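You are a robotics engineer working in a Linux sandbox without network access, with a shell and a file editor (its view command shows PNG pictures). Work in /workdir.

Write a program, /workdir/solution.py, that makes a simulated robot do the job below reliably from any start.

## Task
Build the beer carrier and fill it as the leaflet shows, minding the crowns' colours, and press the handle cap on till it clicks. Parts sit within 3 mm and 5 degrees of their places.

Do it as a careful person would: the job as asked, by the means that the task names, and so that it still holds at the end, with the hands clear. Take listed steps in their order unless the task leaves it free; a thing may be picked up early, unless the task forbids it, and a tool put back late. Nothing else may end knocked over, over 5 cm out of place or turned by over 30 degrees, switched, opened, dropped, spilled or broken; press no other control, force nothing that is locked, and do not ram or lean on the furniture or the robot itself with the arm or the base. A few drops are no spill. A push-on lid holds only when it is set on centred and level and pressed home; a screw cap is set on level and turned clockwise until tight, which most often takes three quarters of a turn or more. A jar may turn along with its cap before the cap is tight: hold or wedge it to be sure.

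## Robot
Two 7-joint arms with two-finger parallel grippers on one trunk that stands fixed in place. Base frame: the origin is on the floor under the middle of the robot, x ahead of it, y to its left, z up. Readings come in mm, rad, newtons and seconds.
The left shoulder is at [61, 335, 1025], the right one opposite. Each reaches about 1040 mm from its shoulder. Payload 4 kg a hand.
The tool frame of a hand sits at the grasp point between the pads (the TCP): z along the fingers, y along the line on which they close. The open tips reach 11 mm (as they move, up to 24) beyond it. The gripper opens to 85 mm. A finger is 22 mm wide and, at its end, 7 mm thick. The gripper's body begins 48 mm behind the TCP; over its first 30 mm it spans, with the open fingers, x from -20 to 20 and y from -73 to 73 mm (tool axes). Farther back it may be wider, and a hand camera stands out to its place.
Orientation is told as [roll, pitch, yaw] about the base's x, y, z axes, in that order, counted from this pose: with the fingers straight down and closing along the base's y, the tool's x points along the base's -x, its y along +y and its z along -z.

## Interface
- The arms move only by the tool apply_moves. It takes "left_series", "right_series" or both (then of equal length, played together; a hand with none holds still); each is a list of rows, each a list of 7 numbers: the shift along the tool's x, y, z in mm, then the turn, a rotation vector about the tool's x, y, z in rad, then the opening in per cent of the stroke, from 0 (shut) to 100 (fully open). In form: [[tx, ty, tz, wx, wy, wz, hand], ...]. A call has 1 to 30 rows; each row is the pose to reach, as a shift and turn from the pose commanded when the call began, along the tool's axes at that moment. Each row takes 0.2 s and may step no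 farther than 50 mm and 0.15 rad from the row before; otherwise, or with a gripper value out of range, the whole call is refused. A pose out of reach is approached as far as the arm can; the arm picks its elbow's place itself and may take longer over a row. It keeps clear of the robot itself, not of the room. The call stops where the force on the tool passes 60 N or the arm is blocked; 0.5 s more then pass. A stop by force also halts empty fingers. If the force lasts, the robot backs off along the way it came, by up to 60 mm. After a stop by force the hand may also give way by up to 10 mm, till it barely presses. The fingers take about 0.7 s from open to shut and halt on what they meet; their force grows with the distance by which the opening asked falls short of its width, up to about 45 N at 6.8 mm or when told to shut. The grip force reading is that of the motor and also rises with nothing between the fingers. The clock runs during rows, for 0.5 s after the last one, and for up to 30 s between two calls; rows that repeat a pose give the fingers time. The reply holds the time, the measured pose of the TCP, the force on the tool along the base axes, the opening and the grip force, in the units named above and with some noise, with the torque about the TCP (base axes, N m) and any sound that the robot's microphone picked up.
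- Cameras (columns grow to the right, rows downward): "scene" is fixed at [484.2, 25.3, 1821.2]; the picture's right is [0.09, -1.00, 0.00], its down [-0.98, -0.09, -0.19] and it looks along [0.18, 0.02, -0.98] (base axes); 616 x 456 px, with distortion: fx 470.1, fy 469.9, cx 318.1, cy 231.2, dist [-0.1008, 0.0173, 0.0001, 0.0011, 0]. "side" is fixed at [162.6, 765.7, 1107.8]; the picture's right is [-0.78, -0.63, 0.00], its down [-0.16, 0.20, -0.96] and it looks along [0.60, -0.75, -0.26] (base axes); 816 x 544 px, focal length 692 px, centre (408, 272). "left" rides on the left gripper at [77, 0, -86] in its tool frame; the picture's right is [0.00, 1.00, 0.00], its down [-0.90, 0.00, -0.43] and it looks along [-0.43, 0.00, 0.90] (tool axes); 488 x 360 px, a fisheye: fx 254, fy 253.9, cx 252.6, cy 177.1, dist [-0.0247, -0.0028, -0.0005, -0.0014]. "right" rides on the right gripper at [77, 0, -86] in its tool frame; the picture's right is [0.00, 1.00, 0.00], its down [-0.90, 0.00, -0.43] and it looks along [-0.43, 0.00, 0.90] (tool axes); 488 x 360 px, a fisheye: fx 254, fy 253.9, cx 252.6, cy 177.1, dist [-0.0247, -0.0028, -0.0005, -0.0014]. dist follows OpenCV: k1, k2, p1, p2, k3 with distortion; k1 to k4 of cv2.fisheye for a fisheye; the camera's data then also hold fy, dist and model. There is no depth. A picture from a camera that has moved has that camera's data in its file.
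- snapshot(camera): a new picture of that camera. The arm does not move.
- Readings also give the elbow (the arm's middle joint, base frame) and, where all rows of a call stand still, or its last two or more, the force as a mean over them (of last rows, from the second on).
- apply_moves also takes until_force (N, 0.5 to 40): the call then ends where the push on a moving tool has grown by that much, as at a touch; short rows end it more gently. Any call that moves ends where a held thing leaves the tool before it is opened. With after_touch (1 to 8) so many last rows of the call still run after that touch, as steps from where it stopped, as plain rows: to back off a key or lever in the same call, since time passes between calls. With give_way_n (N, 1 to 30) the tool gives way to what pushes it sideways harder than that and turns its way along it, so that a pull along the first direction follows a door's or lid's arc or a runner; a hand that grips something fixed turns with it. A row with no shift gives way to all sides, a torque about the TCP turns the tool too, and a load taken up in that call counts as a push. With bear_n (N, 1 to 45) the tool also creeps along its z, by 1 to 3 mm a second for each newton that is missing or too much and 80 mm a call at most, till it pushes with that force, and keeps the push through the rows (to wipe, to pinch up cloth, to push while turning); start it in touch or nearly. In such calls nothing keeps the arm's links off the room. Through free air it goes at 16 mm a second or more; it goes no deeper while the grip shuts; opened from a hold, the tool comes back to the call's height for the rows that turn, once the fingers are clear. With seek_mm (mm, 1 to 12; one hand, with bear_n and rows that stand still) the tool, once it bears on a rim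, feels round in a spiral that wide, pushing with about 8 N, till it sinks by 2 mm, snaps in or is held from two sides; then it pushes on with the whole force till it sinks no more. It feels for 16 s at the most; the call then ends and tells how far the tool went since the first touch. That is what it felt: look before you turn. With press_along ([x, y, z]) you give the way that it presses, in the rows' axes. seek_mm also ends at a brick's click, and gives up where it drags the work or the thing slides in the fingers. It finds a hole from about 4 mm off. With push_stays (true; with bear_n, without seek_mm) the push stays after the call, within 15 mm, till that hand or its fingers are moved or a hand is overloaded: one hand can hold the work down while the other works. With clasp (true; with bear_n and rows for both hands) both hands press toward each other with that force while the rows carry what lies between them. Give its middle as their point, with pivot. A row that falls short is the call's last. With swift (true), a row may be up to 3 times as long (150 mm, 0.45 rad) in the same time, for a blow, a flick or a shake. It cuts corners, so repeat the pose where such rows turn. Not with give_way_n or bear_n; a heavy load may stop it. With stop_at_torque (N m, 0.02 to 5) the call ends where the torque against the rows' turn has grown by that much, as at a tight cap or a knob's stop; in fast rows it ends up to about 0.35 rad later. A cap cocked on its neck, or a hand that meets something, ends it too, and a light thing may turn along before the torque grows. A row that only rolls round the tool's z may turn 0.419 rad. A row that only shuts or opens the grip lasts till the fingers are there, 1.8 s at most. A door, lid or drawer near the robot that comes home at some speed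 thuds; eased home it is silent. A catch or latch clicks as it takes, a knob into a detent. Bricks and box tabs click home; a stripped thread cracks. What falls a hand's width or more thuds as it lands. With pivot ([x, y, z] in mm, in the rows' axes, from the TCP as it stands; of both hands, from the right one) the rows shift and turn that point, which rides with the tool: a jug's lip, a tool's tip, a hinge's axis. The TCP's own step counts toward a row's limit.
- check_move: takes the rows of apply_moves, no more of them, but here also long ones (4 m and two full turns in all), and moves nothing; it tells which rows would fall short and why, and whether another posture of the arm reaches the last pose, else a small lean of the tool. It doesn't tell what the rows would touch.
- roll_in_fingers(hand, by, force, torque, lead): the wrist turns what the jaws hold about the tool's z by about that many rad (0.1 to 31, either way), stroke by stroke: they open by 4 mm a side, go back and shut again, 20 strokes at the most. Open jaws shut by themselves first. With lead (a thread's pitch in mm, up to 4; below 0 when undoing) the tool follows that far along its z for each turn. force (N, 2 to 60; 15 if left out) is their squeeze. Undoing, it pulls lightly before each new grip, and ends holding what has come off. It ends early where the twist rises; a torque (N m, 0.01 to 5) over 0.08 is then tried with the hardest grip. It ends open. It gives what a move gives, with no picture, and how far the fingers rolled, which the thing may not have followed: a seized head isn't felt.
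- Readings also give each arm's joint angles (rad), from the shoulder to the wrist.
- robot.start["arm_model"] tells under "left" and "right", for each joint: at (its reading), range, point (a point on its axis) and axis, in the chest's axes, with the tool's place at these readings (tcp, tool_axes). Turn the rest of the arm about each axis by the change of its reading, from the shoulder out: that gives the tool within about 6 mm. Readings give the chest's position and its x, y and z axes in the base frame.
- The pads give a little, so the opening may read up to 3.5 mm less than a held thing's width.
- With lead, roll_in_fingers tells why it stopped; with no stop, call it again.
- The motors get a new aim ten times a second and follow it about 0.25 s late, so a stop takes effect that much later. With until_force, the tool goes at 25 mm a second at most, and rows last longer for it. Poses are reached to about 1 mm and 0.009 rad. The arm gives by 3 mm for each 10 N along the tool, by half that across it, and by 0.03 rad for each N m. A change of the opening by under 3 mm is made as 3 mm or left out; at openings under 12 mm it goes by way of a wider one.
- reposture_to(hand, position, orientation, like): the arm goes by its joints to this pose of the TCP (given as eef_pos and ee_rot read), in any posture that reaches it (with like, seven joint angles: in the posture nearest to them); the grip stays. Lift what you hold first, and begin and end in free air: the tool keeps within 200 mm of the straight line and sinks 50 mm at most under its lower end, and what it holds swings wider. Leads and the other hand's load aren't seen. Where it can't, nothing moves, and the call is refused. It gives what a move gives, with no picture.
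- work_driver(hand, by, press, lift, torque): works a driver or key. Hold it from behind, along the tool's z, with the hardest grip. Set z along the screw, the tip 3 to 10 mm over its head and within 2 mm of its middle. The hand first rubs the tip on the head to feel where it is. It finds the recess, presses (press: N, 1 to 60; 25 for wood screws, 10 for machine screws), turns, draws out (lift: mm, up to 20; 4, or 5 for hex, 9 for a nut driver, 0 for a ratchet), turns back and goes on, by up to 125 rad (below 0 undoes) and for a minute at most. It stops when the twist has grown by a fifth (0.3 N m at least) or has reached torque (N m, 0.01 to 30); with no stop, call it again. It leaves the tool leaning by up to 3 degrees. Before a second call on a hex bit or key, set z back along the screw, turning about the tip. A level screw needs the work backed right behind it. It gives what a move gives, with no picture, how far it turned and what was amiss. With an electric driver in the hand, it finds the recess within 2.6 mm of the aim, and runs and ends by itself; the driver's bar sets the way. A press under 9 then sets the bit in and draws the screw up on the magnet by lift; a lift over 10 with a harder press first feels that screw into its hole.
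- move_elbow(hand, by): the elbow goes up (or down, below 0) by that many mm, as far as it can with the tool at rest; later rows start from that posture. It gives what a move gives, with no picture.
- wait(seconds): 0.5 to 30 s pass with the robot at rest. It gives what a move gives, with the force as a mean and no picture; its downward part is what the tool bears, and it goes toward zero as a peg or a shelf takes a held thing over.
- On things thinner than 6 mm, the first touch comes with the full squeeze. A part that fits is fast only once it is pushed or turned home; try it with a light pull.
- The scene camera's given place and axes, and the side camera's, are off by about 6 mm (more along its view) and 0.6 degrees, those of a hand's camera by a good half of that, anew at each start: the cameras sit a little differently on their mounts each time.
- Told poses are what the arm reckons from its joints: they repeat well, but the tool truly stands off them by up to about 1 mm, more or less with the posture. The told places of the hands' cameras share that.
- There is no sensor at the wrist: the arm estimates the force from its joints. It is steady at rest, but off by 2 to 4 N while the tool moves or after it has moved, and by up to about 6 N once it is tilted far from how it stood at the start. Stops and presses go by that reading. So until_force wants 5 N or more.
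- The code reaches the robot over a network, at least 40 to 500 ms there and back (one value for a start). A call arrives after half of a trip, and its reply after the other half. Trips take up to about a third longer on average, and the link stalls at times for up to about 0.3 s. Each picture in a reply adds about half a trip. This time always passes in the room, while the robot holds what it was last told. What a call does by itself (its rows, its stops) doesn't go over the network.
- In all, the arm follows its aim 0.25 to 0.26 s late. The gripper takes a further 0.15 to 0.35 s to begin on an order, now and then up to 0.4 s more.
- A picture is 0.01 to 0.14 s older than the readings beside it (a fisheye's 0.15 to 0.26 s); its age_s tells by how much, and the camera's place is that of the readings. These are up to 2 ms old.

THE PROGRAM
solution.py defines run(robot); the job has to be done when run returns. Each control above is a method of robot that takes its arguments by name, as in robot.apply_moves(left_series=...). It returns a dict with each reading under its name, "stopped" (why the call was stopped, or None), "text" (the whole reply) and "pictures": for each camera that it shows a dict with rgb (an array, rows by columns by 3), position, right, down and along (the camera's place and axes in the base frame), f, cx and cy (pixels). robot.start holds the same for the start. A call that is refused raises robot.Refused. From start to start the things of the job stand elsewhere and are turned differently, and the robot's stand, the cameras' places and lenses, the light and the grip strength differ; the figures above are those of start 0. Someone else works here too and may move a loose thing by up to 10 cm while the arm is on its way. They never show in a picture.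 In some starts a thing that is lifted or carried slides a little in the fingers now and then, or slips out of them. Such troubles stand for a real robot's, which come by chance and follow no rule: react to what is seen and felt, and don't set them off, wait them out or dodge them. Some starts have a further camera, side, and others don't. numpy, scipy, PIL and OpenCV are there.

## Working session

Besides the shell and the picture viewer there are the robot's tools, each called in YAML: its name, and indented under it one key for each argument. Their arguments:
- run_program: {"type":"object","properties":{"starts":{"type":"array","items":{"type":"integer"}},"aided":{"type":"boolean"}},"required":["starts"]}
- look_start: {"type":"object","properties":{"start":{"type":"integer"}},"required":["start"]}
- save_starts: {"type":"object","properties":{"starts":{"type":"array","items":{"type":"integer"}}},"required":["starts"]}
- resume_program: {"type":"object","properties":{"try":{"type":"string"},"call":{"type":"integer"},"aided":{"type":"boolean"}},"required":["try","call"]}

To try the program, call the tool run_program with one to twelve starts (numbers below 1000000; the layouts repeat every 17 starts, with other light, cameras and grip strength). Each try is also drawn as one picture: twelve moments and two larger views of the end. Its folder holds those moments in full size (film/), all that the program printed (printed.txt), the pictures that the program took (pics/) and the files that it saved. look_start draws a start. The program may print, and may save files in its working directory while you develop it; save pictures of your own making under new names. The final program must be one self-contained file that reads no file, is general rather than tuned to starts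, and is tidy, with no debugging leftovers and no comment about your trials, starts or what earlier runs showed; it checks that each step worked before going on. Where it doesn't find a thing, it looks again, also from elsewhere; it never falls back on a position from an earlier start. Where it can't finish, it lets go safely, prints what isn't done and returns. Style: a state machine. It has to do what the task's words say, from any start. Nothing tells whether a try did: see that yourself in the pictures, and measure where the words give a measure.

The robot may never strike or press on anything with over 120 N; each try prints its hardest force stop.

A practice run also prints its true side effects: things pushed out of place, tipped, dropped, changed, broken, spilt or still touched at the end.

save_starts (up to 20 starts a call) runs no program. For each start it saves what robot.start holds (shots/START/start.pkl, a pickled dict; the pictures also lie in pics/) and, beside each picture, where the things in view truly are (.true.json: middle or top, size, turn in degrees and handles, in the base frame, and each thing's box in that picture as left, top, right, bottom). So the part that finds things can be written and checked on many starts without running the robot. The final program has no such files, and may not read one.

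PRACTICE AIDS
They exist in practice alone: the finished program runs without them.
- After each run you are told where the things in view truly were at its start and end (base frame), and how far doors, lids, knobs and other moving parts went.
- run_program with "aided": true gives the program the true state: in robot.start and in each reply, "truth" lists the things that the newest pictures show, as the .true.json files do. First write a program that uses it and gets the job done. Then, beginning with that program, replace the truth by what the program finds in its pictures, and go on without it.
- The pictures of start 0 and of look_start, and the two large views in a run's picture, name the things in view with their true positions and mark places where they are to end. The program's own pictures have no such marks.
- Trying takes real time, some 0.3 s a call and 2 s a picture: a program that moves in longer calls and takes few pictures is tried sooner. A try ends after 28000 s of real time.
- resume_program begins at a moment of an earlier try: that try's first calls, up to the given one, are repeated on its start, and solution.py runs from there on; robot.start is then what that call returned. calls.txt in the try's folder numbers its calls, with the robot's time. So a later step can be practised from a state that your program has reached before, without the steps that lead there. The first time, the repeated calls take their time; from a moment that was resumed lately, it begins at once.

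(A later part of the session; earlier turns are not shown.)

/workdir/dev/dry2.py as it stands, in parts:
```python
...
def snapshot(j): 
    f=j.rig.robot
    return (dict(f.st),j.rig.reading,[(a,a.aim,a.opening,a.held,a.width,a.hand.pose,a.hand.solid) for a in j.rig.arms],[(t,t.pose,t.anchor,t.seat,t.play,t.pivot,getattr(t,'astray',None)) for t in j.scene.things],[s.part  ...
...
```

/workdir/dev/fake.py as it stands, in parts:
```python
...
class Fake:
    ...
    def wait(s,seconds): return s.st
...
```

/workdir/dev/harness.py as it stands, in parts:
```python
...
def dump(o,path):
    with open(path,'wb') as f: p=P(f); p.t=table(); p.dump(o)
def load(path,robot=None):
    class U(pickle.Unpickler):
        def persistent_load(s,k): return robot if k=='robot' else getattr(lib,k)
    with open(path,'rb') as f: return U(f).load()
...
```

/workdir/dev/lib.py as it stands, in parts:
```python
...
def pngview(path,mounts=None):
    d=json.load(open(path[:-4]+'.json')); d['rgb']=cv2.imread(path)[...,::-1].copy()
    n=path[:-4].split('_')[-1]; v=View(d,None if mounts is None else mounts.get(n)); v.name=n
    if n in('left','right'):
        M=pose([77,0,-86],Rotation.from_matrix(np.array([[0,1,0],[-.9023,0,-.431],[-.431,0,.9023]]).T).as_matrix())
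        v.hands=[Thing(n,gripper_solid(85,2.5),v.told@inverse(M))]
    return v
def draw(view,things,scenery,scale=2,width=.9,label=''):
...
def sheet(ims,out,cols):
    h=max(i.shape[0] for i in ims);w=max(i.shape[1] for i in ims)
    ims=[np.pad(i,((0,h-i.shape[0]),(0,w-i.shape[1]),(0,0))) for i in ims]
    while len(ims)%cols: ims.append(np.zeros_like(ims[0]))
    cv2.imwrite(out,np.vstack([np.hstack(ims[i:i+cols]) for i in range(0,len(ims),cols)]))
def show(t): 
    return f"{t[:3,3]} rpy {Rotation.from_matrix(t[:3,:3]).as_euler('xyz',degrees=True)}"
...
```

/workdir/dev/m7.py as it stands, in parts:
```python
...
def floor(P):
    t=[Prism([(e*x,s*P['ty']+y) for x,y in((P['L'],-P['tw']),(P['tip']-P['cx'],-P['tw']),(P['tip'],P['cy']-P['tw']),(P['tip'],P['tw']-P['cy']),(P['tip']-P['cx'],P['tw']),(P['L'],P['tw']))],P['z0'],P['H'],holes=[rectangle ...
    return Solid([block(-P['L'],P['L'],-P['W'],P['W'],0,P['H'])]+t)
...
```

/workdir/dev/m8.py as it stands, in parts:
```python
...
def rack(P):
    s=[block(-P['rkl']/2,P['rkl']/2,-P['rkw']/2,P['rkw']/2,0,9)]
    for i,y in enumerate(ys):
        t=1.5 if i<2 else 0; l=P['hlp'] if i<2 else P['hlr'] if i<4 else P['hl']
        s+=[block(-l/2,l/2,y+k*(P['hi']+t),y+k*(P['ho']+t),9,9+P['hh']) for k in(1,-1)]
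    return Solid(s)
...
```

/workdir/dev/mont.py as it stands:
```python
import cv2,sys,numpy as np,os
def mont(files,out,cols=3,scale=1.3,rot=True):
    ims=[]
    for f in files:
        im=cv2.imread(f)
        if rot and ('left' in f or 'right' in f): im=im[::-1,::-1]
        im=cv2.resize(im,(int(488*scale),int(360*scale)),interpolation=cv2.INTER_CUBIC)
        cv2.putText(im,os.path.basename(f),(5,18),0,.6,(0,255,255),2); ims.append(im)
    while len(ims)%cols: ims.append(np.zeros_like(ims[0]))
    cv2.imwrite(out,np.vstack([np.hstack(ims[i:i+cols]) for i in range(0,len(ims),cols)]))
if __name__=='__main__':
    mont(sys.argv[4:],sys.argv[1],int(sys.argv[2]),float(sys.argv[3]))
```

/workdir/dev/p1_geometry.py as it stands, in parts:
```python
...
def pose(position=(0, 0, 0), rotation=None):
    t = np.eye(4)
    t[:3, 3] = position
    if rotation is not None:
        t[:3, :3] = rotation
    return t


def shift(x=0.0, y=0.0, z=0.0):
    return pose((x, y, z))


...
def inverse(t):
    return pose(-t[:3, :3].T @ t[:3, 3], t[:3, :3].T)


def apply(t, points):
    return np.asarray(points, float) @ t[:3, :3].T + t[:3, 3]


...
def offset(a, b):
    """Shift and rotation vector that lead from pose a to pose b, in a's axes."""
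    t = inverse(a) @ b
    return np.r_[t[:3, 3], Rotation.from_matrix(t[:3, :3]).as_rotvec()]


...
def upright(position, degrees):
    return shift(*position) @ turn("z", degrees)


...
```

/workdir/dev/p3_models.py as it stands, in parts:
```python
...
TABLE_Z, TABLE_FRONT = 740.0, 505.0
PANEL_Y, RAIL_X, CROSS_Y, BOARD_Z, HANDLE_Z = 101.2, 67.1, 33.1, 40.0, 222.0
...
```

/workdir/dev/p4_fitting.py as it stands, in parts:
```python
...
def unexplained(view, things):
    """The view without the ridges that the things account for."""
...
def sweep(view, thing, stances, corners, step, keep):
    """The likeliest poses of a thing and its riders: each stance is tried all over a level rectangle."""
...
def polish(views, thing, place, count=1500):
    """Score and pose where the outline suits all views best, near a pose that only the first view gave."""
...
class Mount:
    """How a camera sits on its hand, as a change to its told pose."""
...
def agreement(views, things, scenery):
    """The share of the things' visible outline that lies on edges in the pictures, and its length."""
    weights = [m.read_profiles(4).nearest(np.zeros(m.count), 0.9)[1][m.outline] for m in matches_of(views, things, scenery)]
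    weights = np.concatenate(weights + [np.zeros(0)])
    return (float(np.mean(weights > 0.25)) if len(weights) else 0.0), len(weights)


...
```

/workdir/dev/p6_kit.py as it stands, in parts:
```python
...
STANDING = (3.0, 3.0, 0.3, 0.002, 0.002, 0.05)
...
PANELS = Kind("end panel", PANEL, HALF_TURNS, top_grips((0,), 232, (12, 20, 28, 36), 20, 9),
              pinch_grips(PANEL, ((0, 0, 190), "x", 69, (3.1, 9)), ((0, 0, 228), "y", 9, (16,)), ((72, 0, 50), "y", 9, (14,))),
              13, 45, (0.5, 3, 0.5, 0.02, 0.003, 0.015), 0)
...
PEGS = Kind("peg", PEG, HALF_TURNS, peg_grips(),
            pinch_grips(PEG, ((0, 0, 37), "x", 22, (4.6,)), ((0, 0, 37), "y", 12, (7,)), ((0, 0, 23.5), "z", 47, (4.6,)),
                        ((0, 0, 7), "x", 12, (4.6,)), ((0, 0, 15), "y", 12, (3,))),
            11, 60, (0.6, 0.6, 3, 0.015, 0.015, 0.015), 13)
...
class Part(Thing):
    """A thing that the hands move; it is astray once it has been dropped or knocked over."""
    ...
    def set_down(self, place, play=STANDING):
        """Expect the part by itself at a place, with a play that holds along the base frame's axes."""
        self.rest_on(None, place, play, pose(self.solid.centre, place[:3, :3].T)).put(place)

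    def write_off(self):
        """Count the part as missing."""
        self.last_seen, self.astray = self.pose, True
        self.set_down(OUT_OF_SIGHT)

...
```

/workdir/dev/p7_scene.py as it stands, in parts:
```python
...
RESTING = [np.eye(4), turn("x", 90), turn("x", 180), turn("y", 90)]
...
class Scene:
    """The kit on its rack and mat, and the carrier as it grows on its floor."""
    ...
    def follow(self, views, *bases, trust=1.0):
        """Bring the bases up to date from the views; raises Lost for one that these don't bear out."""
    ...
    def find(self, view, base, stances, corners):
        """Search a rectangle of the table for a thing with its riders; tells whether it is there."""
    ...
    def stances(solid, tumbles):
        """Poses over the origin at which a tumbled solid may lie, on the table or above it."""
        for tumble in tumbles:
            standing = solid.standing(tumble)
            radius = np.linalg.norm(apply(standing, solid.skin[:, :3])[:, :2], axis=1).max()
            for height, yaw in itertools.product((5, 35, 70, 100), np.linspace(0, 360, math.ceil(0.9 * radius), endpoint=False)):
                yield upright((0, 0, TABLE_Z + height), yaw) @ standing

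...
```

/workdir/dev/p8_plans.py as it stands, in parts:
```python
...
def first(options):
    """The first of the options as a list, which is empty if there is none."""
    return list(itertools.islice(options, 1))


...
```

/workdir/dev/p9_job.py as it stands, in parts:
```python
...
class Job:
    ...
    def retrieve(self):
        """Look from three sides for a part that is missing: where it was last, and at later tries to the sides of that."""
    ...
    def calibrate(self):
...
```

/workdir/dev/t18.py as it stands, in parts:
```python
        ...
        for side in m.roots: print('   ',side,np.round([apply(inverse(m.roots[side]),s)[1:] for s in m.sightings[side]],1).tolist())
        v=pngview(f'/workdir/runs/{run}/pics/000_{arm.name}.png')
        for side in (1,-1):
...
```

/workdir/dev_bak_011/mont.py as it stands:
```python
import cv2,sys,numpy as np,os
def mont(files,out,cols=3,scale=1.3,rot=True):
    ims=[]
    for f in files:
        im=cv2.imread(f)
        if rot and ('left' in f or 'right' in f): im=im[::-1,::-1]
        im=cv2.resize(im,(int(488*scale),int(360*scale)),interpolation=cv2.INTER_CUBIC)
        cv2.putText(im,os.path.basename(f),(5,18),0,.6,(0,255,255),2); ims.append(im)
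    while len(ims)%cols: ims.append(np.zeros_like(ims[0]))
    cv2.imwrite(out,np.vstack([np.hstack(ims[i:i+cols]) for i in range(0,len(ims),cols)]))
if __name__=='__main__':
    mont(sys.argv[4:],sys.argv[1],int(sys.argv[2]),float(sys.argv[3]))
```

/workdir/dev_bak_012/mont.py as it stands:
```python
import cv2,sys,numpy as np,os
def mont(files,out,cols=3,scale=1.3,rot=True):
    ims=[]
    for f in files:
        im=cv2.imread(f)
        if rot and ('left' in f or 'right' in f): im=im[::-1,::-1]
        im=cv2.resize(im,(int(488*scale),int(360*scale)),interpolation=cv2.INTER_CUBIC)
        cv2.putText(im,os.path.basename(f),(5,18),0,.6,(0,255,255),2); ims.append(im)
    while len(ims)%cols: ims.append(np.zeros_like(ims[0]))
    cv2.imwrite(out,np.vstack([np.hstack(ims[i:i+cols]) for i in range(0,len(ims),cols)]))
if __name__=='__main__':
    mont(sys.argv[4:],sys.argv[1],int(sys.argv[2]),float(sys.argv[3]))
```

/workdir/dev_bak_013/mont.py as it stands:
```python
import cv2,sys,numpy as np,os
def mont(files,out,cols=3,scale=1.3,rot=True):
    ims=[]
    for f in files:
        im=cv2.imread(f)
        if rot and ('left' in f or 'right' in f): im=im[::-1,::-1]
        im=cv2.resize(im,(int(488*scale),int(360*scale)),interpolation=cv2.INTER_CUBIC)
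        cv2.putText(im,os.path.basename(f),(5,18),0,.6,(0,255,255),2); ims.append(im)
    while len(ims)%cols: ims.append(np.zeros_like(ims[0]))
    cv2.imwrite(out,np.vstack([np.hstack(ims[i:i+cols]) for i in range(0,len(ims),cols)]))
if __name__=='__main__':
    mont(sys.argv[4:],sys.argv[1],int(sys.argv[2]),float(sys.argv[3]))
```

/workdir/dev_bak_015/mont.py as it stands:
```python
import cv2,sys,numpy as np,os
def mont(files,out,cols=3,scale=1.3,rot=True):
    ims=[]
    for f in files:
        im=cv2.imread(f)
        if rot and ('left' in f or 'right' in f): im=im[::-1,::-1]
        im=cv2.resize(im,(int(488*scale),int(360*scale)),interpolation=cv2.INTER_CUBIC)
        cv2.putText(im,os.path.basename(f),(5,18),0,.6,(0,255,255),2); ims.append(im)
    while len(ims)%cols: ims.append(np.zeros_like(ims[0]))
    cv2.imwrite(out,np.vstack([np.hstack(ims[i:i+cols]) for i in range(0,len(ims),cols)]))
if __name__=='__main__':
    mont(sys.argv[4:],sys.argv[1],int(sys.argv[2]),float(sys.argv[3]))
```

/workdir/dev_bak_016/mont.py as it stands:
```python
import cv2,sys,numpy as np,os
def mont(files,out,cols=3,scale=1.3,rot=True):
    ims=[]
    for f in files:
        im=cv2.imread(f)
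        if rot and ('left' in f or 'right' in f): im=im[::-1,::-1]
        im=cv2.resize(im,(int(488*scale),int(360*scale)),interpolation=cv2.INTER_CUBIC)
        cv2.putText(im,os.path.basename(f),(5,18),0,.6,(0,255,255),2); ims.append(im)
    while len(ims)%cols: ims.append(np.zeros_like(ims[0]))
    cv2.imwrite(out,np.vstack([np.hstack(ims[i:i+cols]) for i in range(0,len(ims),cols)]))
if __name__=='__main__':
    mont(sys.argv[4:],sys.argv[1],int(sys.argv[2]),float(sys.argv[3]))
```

```bash
cd /workdir/runs/017_start107/pics; python - <<E
import sys; sys.path.insert(0,'/workdir/dev')
from mont import mont
mont(['269_left.png','278_left.png','283_left.png','288_left.png','308_left.png','312_left.png']+['../../017_start111/pics/'+f for f in ('180_right.png','190_right.png','205_right.png')],'/workdir/v/a.png',3,1.2,rot=False)
E
grep -n "" ../calls.txt | sed -n '228,245p' | tr '\n' ';'
```

```text
228:228 545.4 s apply_moves;229:229 547.3 s apply_moves;230:230 550.6 s apply_moves;231:231 553.2 s reposture_to;232:232 556.3 s reposture_to;233:233 558.7 s apply_moves;234:234 562.8 s reposture_to;235:235 564.3 s wait;236:236 564.8 s snapshot;237:237 570.5 s reposture_to;238:238 571.8 s reposture_to;239:239 573.3 s wait;240:240 573.7 s snapshot;241:241 575.6 s reposture_to;242:242 579.3 s reposture_to;243:243 584.8 s reposture_to;244:244 586.3 s wait;245:245 586.7 s snapshot;
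```

View /workdir/v/a.png

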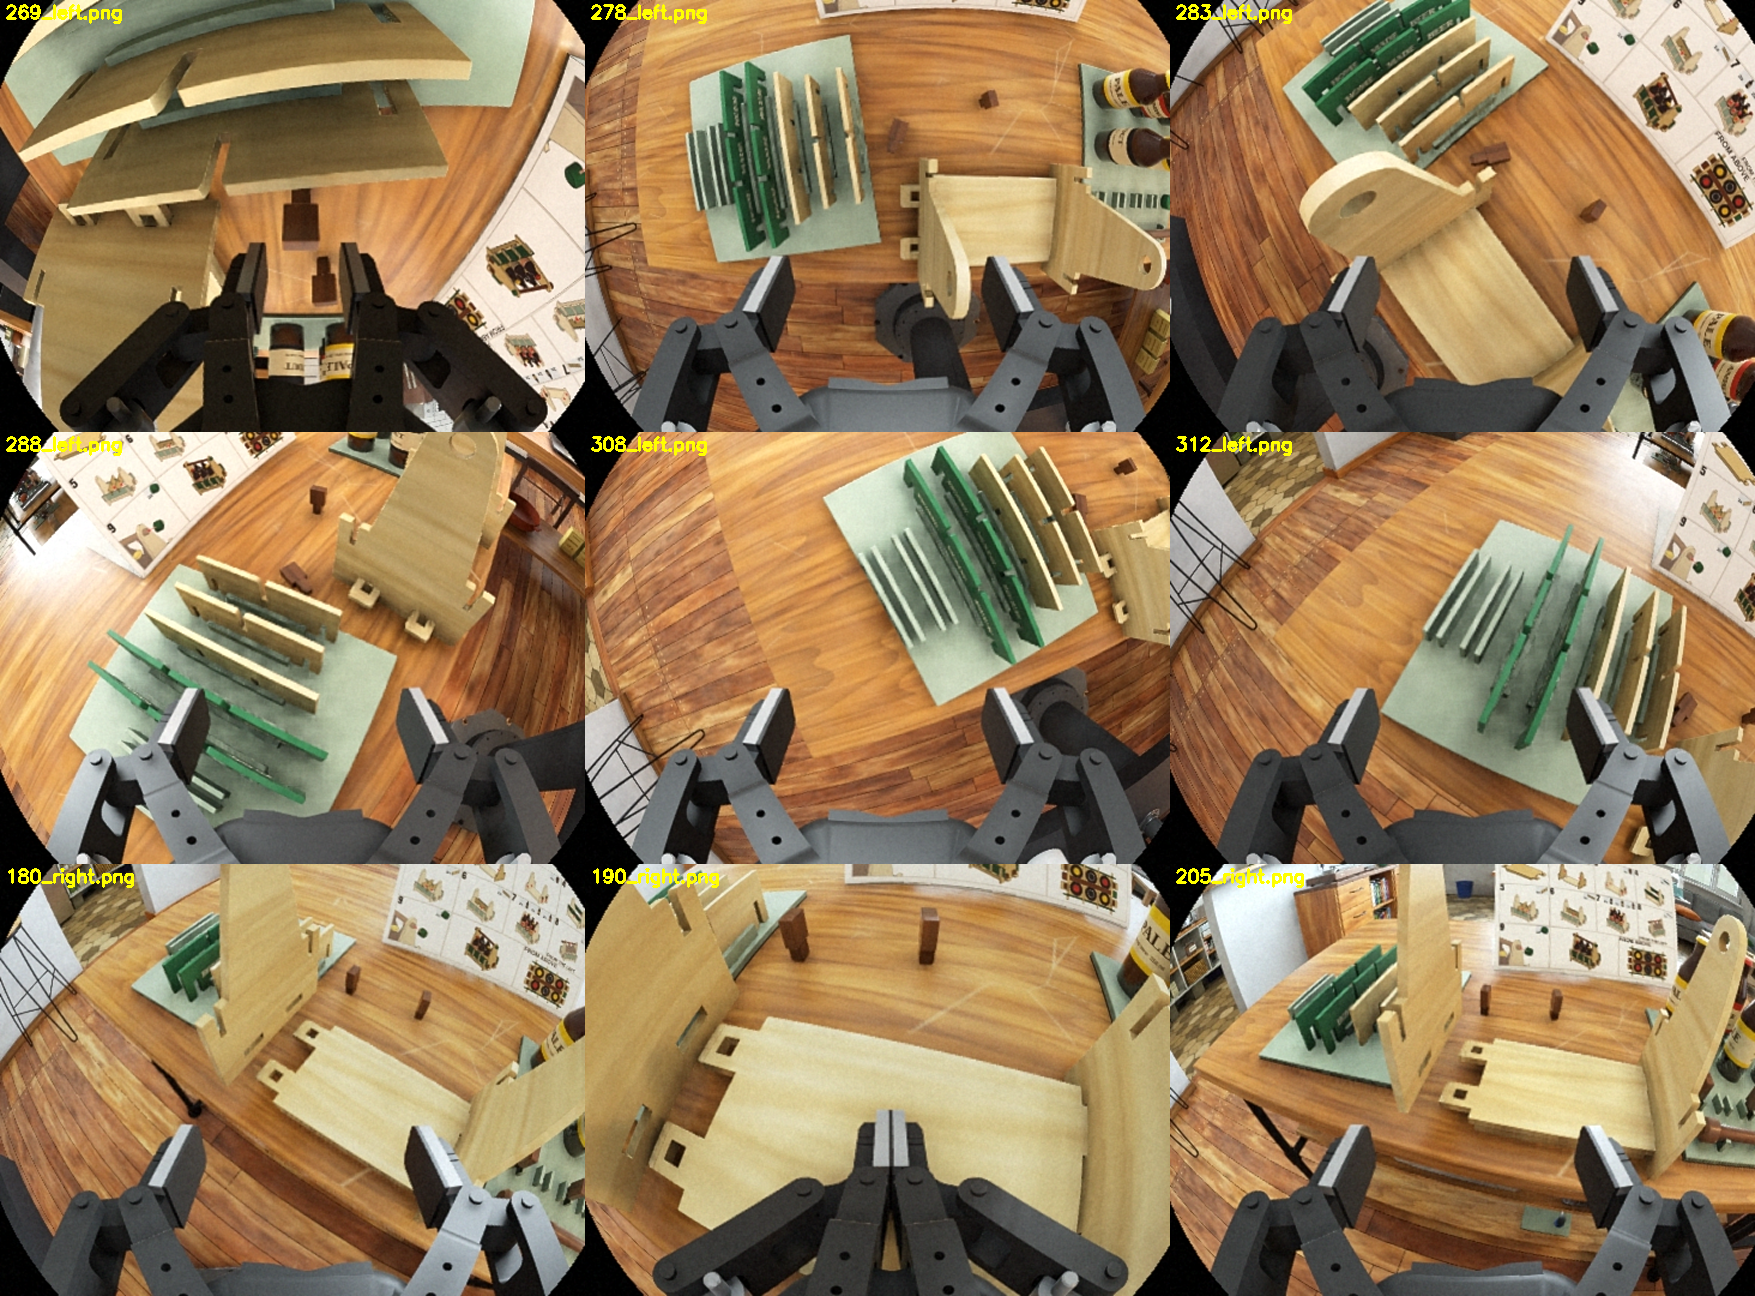

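```bash
cd /workdir/dev; ls ../runs/017_start107/film; ls ../runs/017_start107/pics | grep png | head -22 | tr '\n' ' '; cat > an.py <<'E'
from harness import *
import glob
M=pose([77,0,-86],Rotation.from_matrix(np.array([[0,1,0],[-.9023,0,-.431],[-.431,0,.9023]]).T).as_matrix())
class R: pass
def setup(run,first,cal):
    D=f'/workdir/runs/{run}/pics/'; mounts={}
    for f in first.split():
        v=pngview(D+f+'.png'); mounts[v.name]=Mount(v,v.told@inverse(M))
    rig=R(); rig.arms=[R(),R()]; rig.arms[0].mount=mounts['left']; rig.arms[1].mount=mounts['right']
    sc=Scene(rig); sc.things=[sc.floor]; get=lambda f:pngview(D+f+'.png',mounts)
    views=[get(f) for f in cal.split()]
    assert sc.find(views[2],sc.floor,[upright((0,0,TABLE_Z),y) for y in (-5,0,5)],((560,-30),(660,60)))
    for i in range(len(views)):
        sc.follow([views[i]],sc.floor); sc.calibrate(views[:i+1],[sc.floor])
    print(show(sc.floor.pose),[round(agreement([v],[sc.floor],sc.things)[0],2) for v in views])
    sc.calibrated=True
    return sc,get
E
grep -n "" ../runs/017_start107/calls.txt | sed -n '218,236p' | tr '\n' ';'
```

```text
00_0s.png
01_42s.png
02_73s.png
03_100s.png
04_131s.png
05_167s.png
06_223s.png
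07_279s.png
08_349s.png
09_434s.png
10_570s.png
11_746s.png
000_left.png 000_right.png 000_scene.png 000_side.png 004_left.png 010_right.png 016_right.png 025_right.png 030_right.png 036_right.png 041_right.png 046_right.png 050_right.png 054_left.png 059_left.png 066_left.png 070_left.png 074_left.png 078_right.png 084_left.png 097_left.png 098_right.png 218:218 525.0 s wait;219:219 525.4 s snapshot;220:220 526.0 s snapshot;221:221 528.5 s apply_moves;222:222 532.0 s reposture_to;223:223 535.4 s reposture_to;224:224 537.8 s reposture_to;225:225 540.4 s reposture_to;226:226 541.8 s wait;227:227 542.2 s snapshot;228:228 545.4 s apply_moves;229:229 547.3 s apply_moves;230:230 550.6 s apply_moves;231:231 553.2 s reposture_to;232:232 556.3 s reposture_to;233:233 558.7 s apply_moves;234:234 562.8 s reposture_to;235:235 564.3 s wait;236:236 564.8 s snapshot;
```

```bash
cd /workdir/dev; cat > an107.py <<'E'
from an import *
sc,get=setup('017_start107','004_left 010_right','030_right 036_right 041_right 046_right 054_left 059_left 066_left 070_left')
panels=[Part(PANELS,sc.floor,shift(0,y*PANEL_Y),(0.5,2,0.5,0.03,0.002,0.02)) for y in (1,-1)]
sc.things+=panels+[sc.rack]+sc.parts[2:7]
v=get('004_left'); print(sc.find(v,sc.rack,[upright((0,0,TABLE_Z),y) for y in range(-16,17,4)],((580,220),(840,460))),show(sc.rack.pose))
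sc.rack.riders=sc.parts[2:7]
ims=[]
for tags in ('260_right 261_left','269_left','278_left 283_left 288_left'):
    vs=[get(f) for f in tags.split()]
    try: sc.follow(vs,sc.floor)
    except Lost: print('lost')
    print(tags,show(sc.floor.pose),[fmt(offset(p.expected,p.pose)) for p in panels],['%.2f/%d'%agreement(vs,[t],sc.things) for t in sc.things[:4]])
    ims+=[draw(v,sc.things,sc.things,1.2,label=tags) for v in vs]
sheet(ims[2:]+[cv2.resize(cv2.imread(f'/workdir/runs/017_start107/film/{f}'),(585,432)) for f in ('09_434s.png','10_570s.png')],'/workdir/v/a.png',3)
E
OMP_NUM_THREADS=1 timeout 400 python -u an107.py
```

```text
[596.17  20.84 740.74] rpy [-0.02  0.04  0.21] [0.99, 0.94, 0.92, 1.0, 0.96, 0.96, 0.81, 0.99]
True [695.17 337.8  740.65] rpy [-0.04  0.01  8.48]
260_right 261_left [597.05  21.73 740.09] rpy [0.03 0.   0.53] ['[-0.0 0.6 -0.0 | -0.2 0.0 0.2]', '[-0.5 0.4 0.1 | 0.3 -0.0 -0.1]'] ['0.83/193', '0.99/95', '0.73/245', '0.82/22']
269_left [597.94  22.48 740.71] rpy [-0.02  0.03  0.18] ['[-0.2 -0.4 0.2 | 0.2 0.0 0.4]', '[-0.2 -0.3 0.5 | 0.7 -0.0 -0.2]'] ['0.70/80', '0.96/82', '0.30/37', '1.00/36']
278_left 283_left 288_left [598.66  23.41 741.08] rpy [-0.05 -0.04  0.4 ] ['[0.2 -0.6 -0.3 | 0.1 0.0 0.1]', '[-0.1 -1.4 0.1 | 0.2 -0.1 0.1]'] ['0.94/303', '0.92/593', '0.95/277', '0.99/272']
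```

View /workdir/v/a.png

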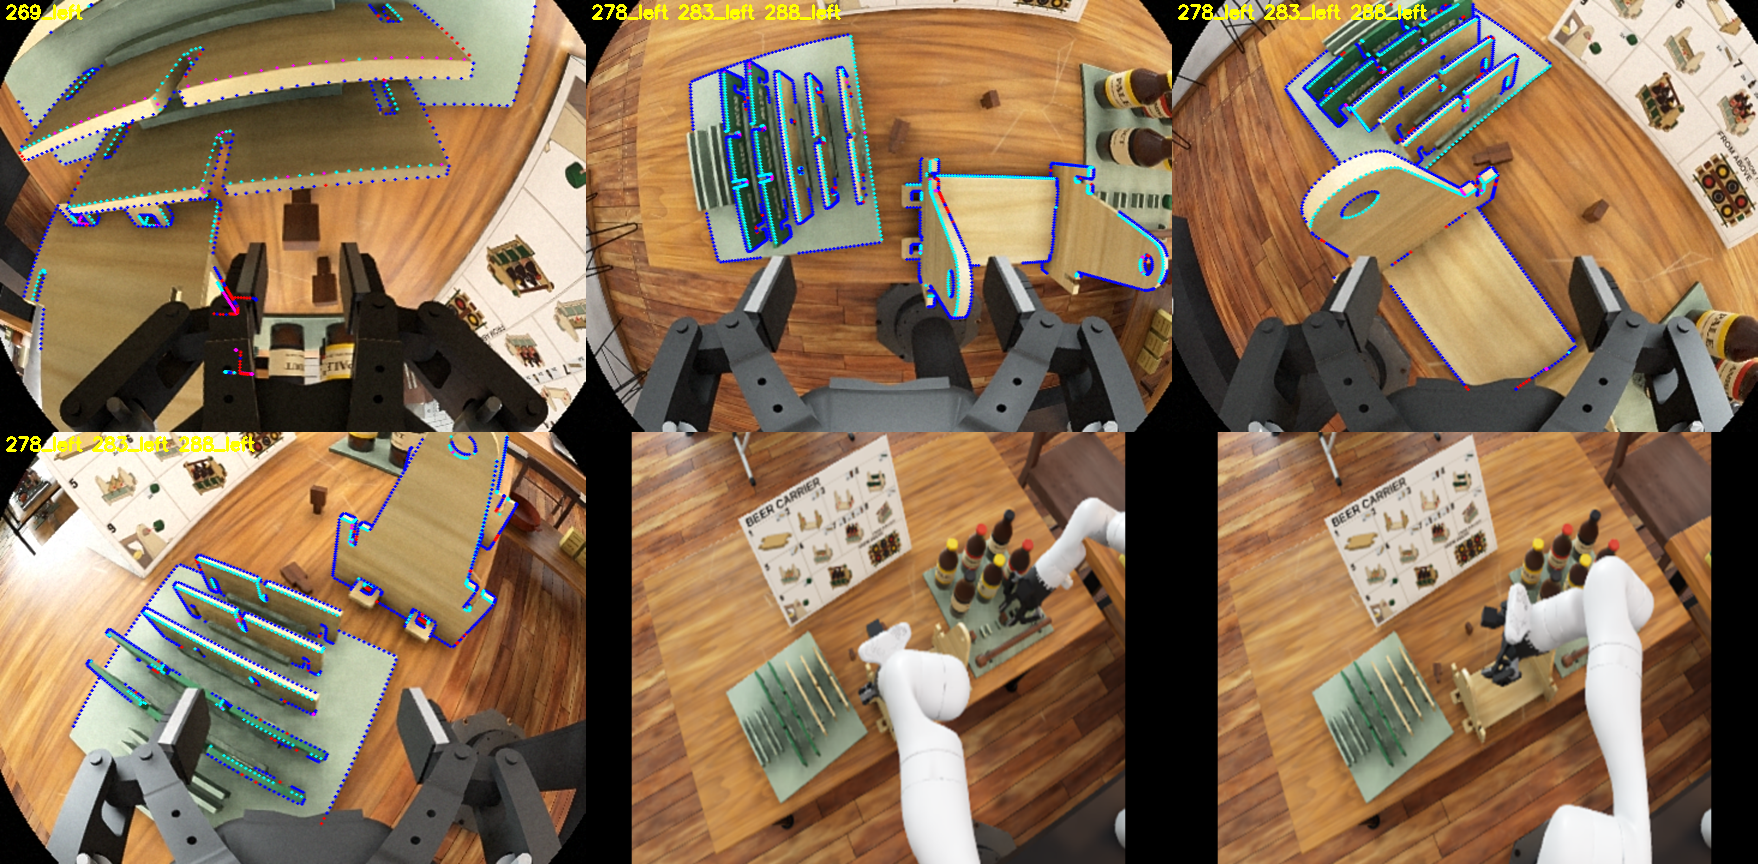

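```bash
cd /workdir/dev; cat dry2.py; cat wp.py; cat > an107.py <<'E'
from an import *
sc,get=setup('017_start107','004_left 010_right','030_right 036_right 041_right 046_right 054_left 059_left 066_left 070_left')
panels=[Part(PANELS,sc.floor,shift(0,y*PANEL_Y),(0.5,2,0.5,0.03,0.002,0.02)) for y in (1,-1)]
sc.things+=panels+[sc.rack]+sc.parts[2:7]
v=get('004_left'); print(sc.find(v,sc.rack,[upright((0,0,TABLE_Z),y) for y in range(-16,17,4)],((580,220),(840,460))),show(sc.rack.pose))
sc.rack.riders=sc.parts[2:7]; sc.bases=[sc.floor,sc.rack]
peg=sc.parts[7]; other=Part(PEGS,None,sc.floor.pose@upright((165,15,0),15),STANDING); sc.things+=[peg,other]
for tags,y in (('278_left 283_left 288_left',150),('294_left 298_left 302_left',150),('308_left 312_left 316_left',400)):
    vs=[get(f) for f in tags.split()]
    peg.set_down(shift(700,170,830)); peg.write_off()
    for b in sc.bases:
        try: sc.follow(vs,b)
        except Lost: print('lost',b.name)
    print(tags,show(sc.floor.pose),['%.2f/%d'%agreement(vs,[t],sc.things) for t in sc.things[:4]])
    dump((sc,vs,peg,((TABLE_FRONT,y-190),(885,y+190))),f'/tmp/r107_{tags[:3]}.pkl')
    t=time.time(); print(sc.retrieve(vs,peg,((TABLE_FRONT,y-190),(885,y+190))),show(peg.pose),peg.centre,agreement(vs,[peg],sc.things),time.time()-t)
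E
OMP_NUM_THREADS=1 timeout 560 python -u an107.py
```

```text
"""Drop recovery on the kinematic stand-in: dry2.py layout seed count [kinds]"""
import sys,copy,time
import dry
from lib import *
import lib,harness
n,seed,count=map(int,sys.argv[1:4]); only=sys.argv[4:]
rng=np.random.default_rng(seed)
def snapshot(j): 
    f=j.rig.robot
    return (dict(f.st),j.rig.reading,[(a,a.aim,a.opening,a.held,a.width,a.hand.pose,a.hand.solid) for a in j.rig.arms],[(t,t.pose,t.anchor,t.seat,t.play,t.pivot,getattr(t,'astray',None)) for t in j.scene.things],[s.part for s in j.steps],j.pressing,j.plan)
def restore(j,s):
    j.rig.robot.st,j.rig.reading=dict(s[0]),s[1]
    for a,*r in s[2]: a.aim,a.opening,a.held,a.width,a.hand.pose,a.hand.solid=r
    for t,p,an,se,pl,pv,ast in s[3]: t.rest_on(an,se,pl,pv); t.pose=p; t.astray=ast
    for st,p in zip(j.steps,s[4]): st.part=p
    j.pressing,j.plan=s[5:]; j.tries=0; j.proofs=None; j.state=State.CARRY
seen=set()
def hook(j):
    if j.state is not State.CARRY or j.step in seen or j.step not in j.steps: return
    seen.add(j.step); step,part=j.step,j.part
    if only and not any(o in step.name for o in only): return
    s=snapshot(j); f=j.rig.robot; f.path=[]; j.advance(); path=np.vstack(f.path); restore(j,s)
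    for _ in range(count):
        j.arm.held=None; others=[t for t in j.scene.things if t is not part]+[j.scene.table,j.scene.leaflet]
        while True:
            k=part.kind; opts={'peg':[1,1,1,3],'cap':[0,1,2],'handle':[0]}.get(k.name,[1]); ti=rng.choice(opts)
            P=upright((*(path[rng.integers(len(path)),:2]+rng.normal(0,45,2)),TABLE_Z),rng.uniform(0,360))@k.solid.standing(RESTING[ti])
            pts=apply(P,k.solid.skin[:,:3])
            if pts[:,0].min()<505: continue
            for h in np.arange(0,27,.5):
                if crowding(others,placed(k.solid.skin,[shift(z=h)@P]))>-.01: break
            else: continue
            if h>9 and k not in FLAT_KINDS: continue
            P=shift(z=h)@P; break
        part.astray=True; part.set_down(P); j.state=State.CHOOSE; j.park(j.arm.other) if not j.busy(j.arm.other) else None
        if os.environ.get('WHY'):
            for m in (2.5,.5):
                pl=Planner(j.scene,step,[part],m); pk=pl.picks(BOTH); print('   margin',m,'picks',[(p.arm.name[0],p.grip.width,int(np.degrees(np.arccos(p.grip.tool[2,2]))),round(float(p.cost),1)) for p in pk][:6])
            if not pk:
                for a in j.rig.arms:
                    c=collections.Counter(w.split(':')[1].split(' ')[0] for g in part.grips for w in why(a,part.ways(g),g.width+k.slack,[part],.5,99).split(' | ')); print('   ',a.name,c)
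        line=f'{step.name[:20]:20} t{ti} at {np.round(part.centre)} h{h:.0f} yaw {heading(P):4.0f}:'; t=time.time(); msgs=[]; st=None; lib.print=lambda *a:msgs.append(' '.join(map(str,a)))
        for _ in range(0 if os.environ.get('WHY') else 40):
            st=j.state
            if step.part is not None or st in(State.GIVE_UP,State.END) or st is State.PRESS_CAP: break
            t1=time.time(); j.advance()
            if st is State.CHOOSE and j.state in(State.FETCH,State.CARRY):
                g=[g is j.plan.grip for g in k.grips]; line+=f" [{j.arm.name[0]} {'held' if j.state is State.CARRY else 'std' if any(g) else 'pinch%d'%j.plan.grip.width} {'direct' if j.step is step else 'offer' if isinstance(j.step,Offer) else 'stop'+('L' if j.step.seat[2,2]<.5 else '')} m{j.plan.margin} {time.time()-t1:.0f}s]"
            if st is State.CHOOSE and j.state is State.CHOOSE: break
        print(('OK  ' if step.part is not None or st is State.PRESS_CAP else 'FAIL'),line,f'cpu {time.time()-t:.0f}',msgs[:2] or '',flush=True)
        restore(j,s)
Arm.travel=dry._travel
dry.dry(n,False,hook)
from harness import *
job=load(sys.argv[1]); sc=job.scene; part=[p for p in sc.parts if p.astray][0]; print(part.name,show(part.pose),part.centre)
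for arm in job.rig.arms:
    for i,g in enumerate(part.grips):
        ws=[w for w in part.ways(g) if w[1][0][2,2]<-0.3]
        if ws and i%2==len(part.kind.grips)%2: print(arm.name[0],i,round(g.width),np.round(ws[0][1][0][:3,2],2),why(arm,ws,g.width+part.kind.slack,[part],-1))
[596.17  20.84 740.74] rpy [-0.02  0.04  0.21] [0.99, 0.94, 0.92, 1.0, 0.96, 0.96, 0.81, 0.99]
True [695.17 337.8  740.65] rpy [-0.04  0.01  8.48]
278_left 283_left 288_left [598.66  23.42 741.06] rpy [-0.06 -0.05  0.4 ] ['0.93/300', '0.91/592', '0.96/278', '0.99/273']
False [    0.     0. -3000.] rpy [0. 0. 0.] [    0.      0.  -2976.5] (0.0, 0) 63.74157953262329
294_left 298_left 302_left [598.69  23.08 740.74] rpy [-0.07 -0.06  0.51] ['0.81/317', '0.65/651', '0.68/164', '1.00/253']
True [767.44  37.46 736.44] rpy [   0.22    2.38 -163.58] [766.48  37.27 759.92] (0.9545454545454546, 66) 17.468770503997803
308_left 312_left 316_left [609.54  31.26 740.75] rpy [0.02 0.01 8.16] ['1.00/83', '0.86/259', '1.00/14', '0.93/332']
True [692.64 412.54 773.45] rpy [-106.62   65.97  -99.12] [715.85 415.03 770.71] (0.8782608695652174, 115) 16.39428162574768
```

```bash
cd /workdir/dev; cat > an107b.py <<'E'
from an import *
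sc,vs,peg,corners=load('/tmp/r107_278.pkl')
others=[t for t in sc.things if t is not peg]
bare=[unexplained(v,others) for v in vs]
for i in range(3):
    t=time.time(); order=bare[i:]+bare[:i]
    rough=sweep(order[0],peg,sc.stances(peg.solid,RESTING),corners,5,60)
    d=[np.linalg.norm(apply(p,peg.solid.centre)-(712,161,746)) for p in rough]
    t1=time.time()
    pol=[polish(order,peg,p) for p in rough]
    k=np.argsort([-p[0] for p in pol])[:5]
    print(i,'nearest rough',np.argmin(d),np.min(d).round(),[(int(j),round(float(pol[j][0]),1),apply(pol[j][1],peg.solid.centre).round().tolist()) for j in k],round(t1-t),round(time.time()-t1))
E
OMP_NUM_THREADS=1 timeout 560 python -u an107b.py; cd ../runs/017_start107/pics;  python - <<E
import sys; sys.path.insert(0,'/workdir/dev')
from mont import mont
mont(['294_left.png','298_left.png','302_left.png'],'/workdir/v/a.png',3,1.2,rot=False)
E
sed -n '245,275p' ../calls.txt | tr '\n' ';'
```

```text
0 nearest rough 55 86.0 [(28, 51.1, [515.0, -11.0, 759.0]), (51, 47.9, [513.0, -30.0, 748.0]), (25, 47.6, [528.0, 330.0, 851.0]), (33, 47.4, [519.0, -9.0, 767.0]), (2, 47.0, [538.0, 26.0, 881.0])] 10 6
1 nearest rough 50 167.0 [(18, 73.3, [900.0, 254.0, 776.0]), (45, 56.1, [877.0, 247.0, 790.0]), (24, 54.7, [926.0, 101.0, 807.0]), (46, 54.6, [921.0, 109.0, 802.0]), (53, 53.1, [890.0, -15.0, 823.0])] 9 4
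2 nearest rough 58 110.0 [(15, 65.9, [901.0, 256.0, 775.0]), (35, 64.9, [913.0, 253.0, 776.0]), (55, 57.5, [880.0, 241.0, 802.0]), (27, 57.1, [890.0, 257.0, 775.0]), (14, 55.6, [822.0, 175.0, 875.0])] 9 5
245 586.7 s snapshot;246 618.0 s reposture_to;247 624.0 s reposture_to;248 627.1 s reposture_to;249 628.5 s wait;250 628.9 s snapshot;251 632.5 s reposture_to;252 634.7 s reposture_to;253 636.1 s wait;254 636.5 s snapshot;255 639.5 s reposture_to;256 646.2 s reposture_to;257 647.6 s wait;258 648.1 s snapshot;259 679.4 s reposture_to;260 684.9 s reposture_to;261 687.8 s reposture_to;262 689.3 s wait;263 689.7 s snapshot;264 692.4 s reposture_to;265 697.8 s reposture_to;266 699.1 s wait;267 699.6 s snapshot;268 703.8 s reposture_to;269 708.6 s reposture_to;270 710.1 s wait;271 710.5 s snapshot;272 744.3 s reposture_to;273 745.4 s reposture_to;
```

View /workdir/v/a.png

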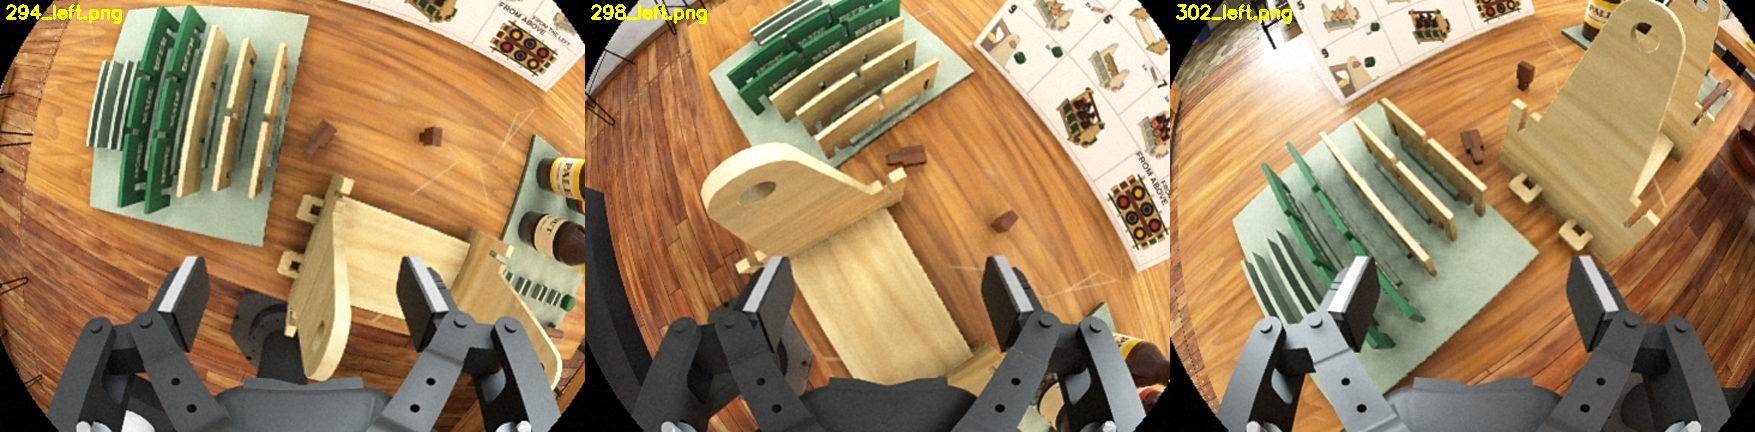

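```bash
cd /workdir; cp solution.py /workdir/dev/solution_017.py.txt; cat > solution.py <<'E'
def run(robot):
    r = robot.wait(seconds=0.5)
    print(r["left_joint angles"], r["right_joint angles"], r["left_eef_pos"], r["left_ee_rot"])
    r = robot.snapshot(camera="scene")
    t = r.get("truth")
    t = t["things"] if isinstance(t, dict) else t
    print([(x["name"], x.get("centre"), x.get("yaw")) for x in t if "floor" in x["name"]])
E
```

```text
(no output)
```

resume_program:
  try: "017_start107"
  call: 254
  aided: true

```text
start 107: the program ran to its end; ended at 639 s after 2 calls; force stops 0; side effects: none; picture: runs/018_start107/film.png
truly, at the start (base frame, mm): carrier floor middle [654.0, 27.0, 752.0], turned -88.0 degrees; end panel middle [676.0, 455.0, 872.0], turned 8.0 degrees; end panel middle [682.0, 414.0, 872.0], turned 8.0 degrees; side rail middle [689.0, 372.0, 779.0], turned 8.0 degrees; side rail middle [694.0, 334.0, 779.0], turned 8.0 degrees; long divider middle [700.0, 295.0, 779.0], turned 8.0 degrees; cross divider middle [706.0, 256.0, 779.0], turned 8.0 degrees; cross divider middle [712.0, 218.0, 779.0], turned 8.0 degrees; locking peg middle [632.0, -170.0, 772.0], turned -90.0 degrees; locking peg middle [632.0, -222.0, 772.0], turned -90.0 degrees; locking peg middle [632.0, -274.0, 772.0], turned -90.0 degrees; locking peg middle [632.0, -326.0, 772.0], turned -90.0 degrees; stout beer bottle middle [720.0, -185.0, 834.0], turned -140.0 degrees; pale beer bottle middle [720.0, -275.0, 834.0], turned -115.0 degrees; amber beer bottle middle [720.0, -365.0, 834.0], turned -90.0 degrees; pale beer bottle middle [808.0, -185.0, 834.0], turned -65.0 degrees
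truly, at the end (base frame, mm): carrier floor middle [598.0, 22.0, 752.0], turned -90.0 degrees; end panel middle [598.0, 124.0, 863.0], turned 0.0 degrees; end panel middle [598.0, -80.0, 863.0], turned 0.0 degrees; side rail middle [689.0, 372.0, 779.0], turned 8.0 degrees; side rail middle [694.0, 334.0, 779.0], turned 8.0 degrees; long divider middle [700.0, 295.0, 779.0], turned 8.0 degrees; cross divider middle [706.0, 256.0, 779.0], turned 8.0 degrees; cross divider middle [712.0, 218.0, 779.0], turned 8.0 degrees; locking peg middle [563.0, -91.0, 768.0], turned -89.0 degrees; locking peg middle [712.0, 161.0, 746.0], turned 161.0 degrees; locking peg middle [635.0, -90.0, 768.0], turned -89.0 degrees; locking peg middle [764.0, 37.0, 764.0], turned -75.0 degrees; stout beer bottle middle [720.0, -185.0, 834.0], turned -140.0 degrees; pale beer bottle middle [720.0, -275.0, 834.0], turned -115.0 degrees; amber beer bottle middle [720.0, -365.0, 834.0], turned -90.0 degrees; pale beer bottle middle [808.0, -185.0, 834.0], turned -65.0 degrees
[0.737, 0.925, 0.026, 0.843, 0.574, 1.524, -1.841] [-0.272, 0.033, 0.047, 1.651, -0.003, 1.459, -1.253] [627.8, 55.1, 962.6] [-0.005, 0.609, -2.094]
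[('carrier floor', [598.0, 22.0, 752.0], -90.0)]
```

resume_program:
  try: "017_start107"
  call: 255
  aided: true

```text
start 107: the program ran to its end; ended at 642 s after 2 calls; force stops 0; side effects: none; picture: runs/019_start107/film.png
truly, at the start (base frame, mm): carrier floor middle [654.0, 27.0, 752.0], turned -88.0 degrees; end panel middle [676.0, 455.0, 872.0], turned 8.0 degrees; end panel middle [682.0, 414.0, 872.0], turned 8.0 degrees; side rail middle [689.0, 372.0, 779.0], turned 8.0 degrees; side rail middle [694.0, 334.0, 779.0], turned 8.0 degrees; long divider middle [700.0, 295.0, 779.0], turned 8.0 degrees; cross divider middle [706.0, 256.0, 779.0], turned 8.0 degrees; cross divider middle [712.0, 218.0, 779.0], turned 8.0 degrees; locking peg middle [632.0, -170.0, 772.0], turned -90.0 degrees; locking peg middle [632.0, -222.0, 772.0], turned -90.0 degrees; locking peg middle [632.0, -274.0, 772.0], turned -90.0 degrees; locking peg middle [632.0, -326.0, 772.0], turned -90.0 degrees; stout beer bottle middle [720.0, -185.0, 834.0], turned -140.0 degrees; pale beer bottle middle [720.0, -275.0, 834.0], turned -115.0 degrees; amber beer bottle middle [720.0, -365.0, 834.0], turned -90.0 degrees; pale beer bottle middle [808.0, -185.0, 834.0], turned -65.0 degrees
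truly, at the end (base frame, mm): carrier floor middle [598.0, 22.0, 752.0], turned -90.0 degrees; end panel middle [598.0, 124.0, 863.0], turned 0.0 degrees; end panel middle [598.0, -80.0, 863.0], turned 0.0 degrees; side rail middle [689.0, 372.0, 779.0], turned 8.0 degrees; side rail middle [694.0, 334.0, 779.0], turned 8.0 degrees; long divider middle [700.0, 295.0, 779.0], turned 8.0 degrees; cross divider middle [706.0, 256.0, 779.0], turned 8.0 degrees; cross divider middle [712.0, 218.0, 779.0], turned 8.0 degrees; locking peg middle [712.0, 161.0, 746.0], turned 161.0 degrees; locking peg middle [764.0, 37.0, 764.0], turned -75.0 degrees; stout beer bottle middle [720.0, -185.0, 834.0], turned -140.0 degrees; pale beer bottle middle [720.0, -275.0, 834.0], turned -115.0 degrees; amber beer bottle middle [720.0, -365.0, 834.0], turned -90.0 degrees; pale beer bottle middle [808.0, -185.0, 834.0], turned -65.0 degrees; amber beer bottle middle [808.0, -275.0, 834.0], turned -40.0 degrees; stout beer bottle middle [808.0, -365.0, 834.0], turned -15.0 degrees
[0.777, 0.447, -0.023, 1.419, 0.719, 1.293, -1.672] [-0.272, 0.033, 0.047, 1.651, -0.003, 1.459, -1.253] [547.6, 109.8, 1072.1] [-0.021, 0.679, -2.485]
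[('carrier floor', [598.0, 22.0, 752.0], -90.0)]
```

resume_program:
  try: "017_start107"
  call: 256
  aided: true

```text
start 107: the program ran to its end; ended at 648 s after 2 calls; force stops 0; side effects: wj end0 is still touched; picture: runs/020_start107/film.png
truly, at the start (base frame, mm): carrier floor middle [654.0, 27.0, 752.0], turned -88.0 degrees; end panel middle [676.0, 455.0, 872.0], turned 8.0 degrees; end panel middle [682.0, 414.0, 872.0], turned 8.0 degrees; side rail middle [689.0, 372.0, 779.0], turned 8.0 degrees; side rail middle [694.0, 334.0, 779.0], turned 8.0 degrees; long divider middle [700.0, 295.0, 779.0], turned 8.0 degrees; cross divider middle [706.0, 256.0, 779.0], turned 8.0 degrees; cross divider middle [712.0, 218.0, 779.0], turned 8.0 degrees; locking peg middle [632.0, -170.0, 772.0], turned -90.0 degrees; locking peg middle [632.0, -222.0, 772.0], turned -90.0 degrees; locking peg middle [632.0, -274.0, 772.0], turned -90.0 degrees; locking peg middle [632.0, -326.0, 772.0], turned -90.0 degrees; stout beer bottle middle [720.0, -185.0, 834.0], turned -140.0 degrees; pale beer bottle middle [720.0, -275.0, 834.0], turned -115.0 degrees; amber beer bottle middle [720.0, -365.0, 834.0], turned -90.0 degrees; pale beer bottle middle [808.0, -185.0, 834.0], turned -65.0 degrees
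truly, at the end (base frame, mm): carrier floor middle [600.0, 42.0, 807.0], turned -68.0 degrees; end panel middle [542.0, 190.0, 837.0], turned 21.0 degrees; end panel middle [607.0, 27.0, 949.0], turned 22.0 degrees; side rail middle [689.0, 372.0, 779.0], turned 8.0 degrees; side rail middle [694.0, 334.0, 779.0], turned 8.0 degrees; long divider middle [700.0, 295.0, 779.0], turned 8.0 degrees; cross divider middle [706.0, 256.0, 779.0], turned 8.0 degrees; cross divider middle [712.0, 218.0, 779.0], turned 8.0 degrees; locking peg middle [598.0, -50.0, 881.0], turned -68.0 degrees; locking peg middle [712.0, 161.0, 746.0], turned 161.0 degrees; locking peg middle [665.0, -24.0, 881.0], turned -68.0 degrees; locking peg middle [764.0, 37.0, 764.0], turned -75.0 degrees; stout beer bottle middle [720.0, -185.0, 834.0], turned -140.0 degrees; pale beer bottle middle [720.0, -275.0, 834.0], turned -115.0 degrees; amber beer bottle middle [720.0, -365.0, 834.0], turned -90.0 degrees; pale beer bottle middle [808.0, -185.0, 834.0], turned -65.0 degrees
[-0.286, 0.429, -0.021, 2.281, 1.286, -0.653, -0.557] [-0.272, 0.033, 0.047, 1.651, -0.003, 1.459, -1.253] [548.2, 274.6, 921.8] [0.011, 0.869, 2.543]
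[('carrier floor', [600.0, 42.0, 807.0], -68.0)]
```

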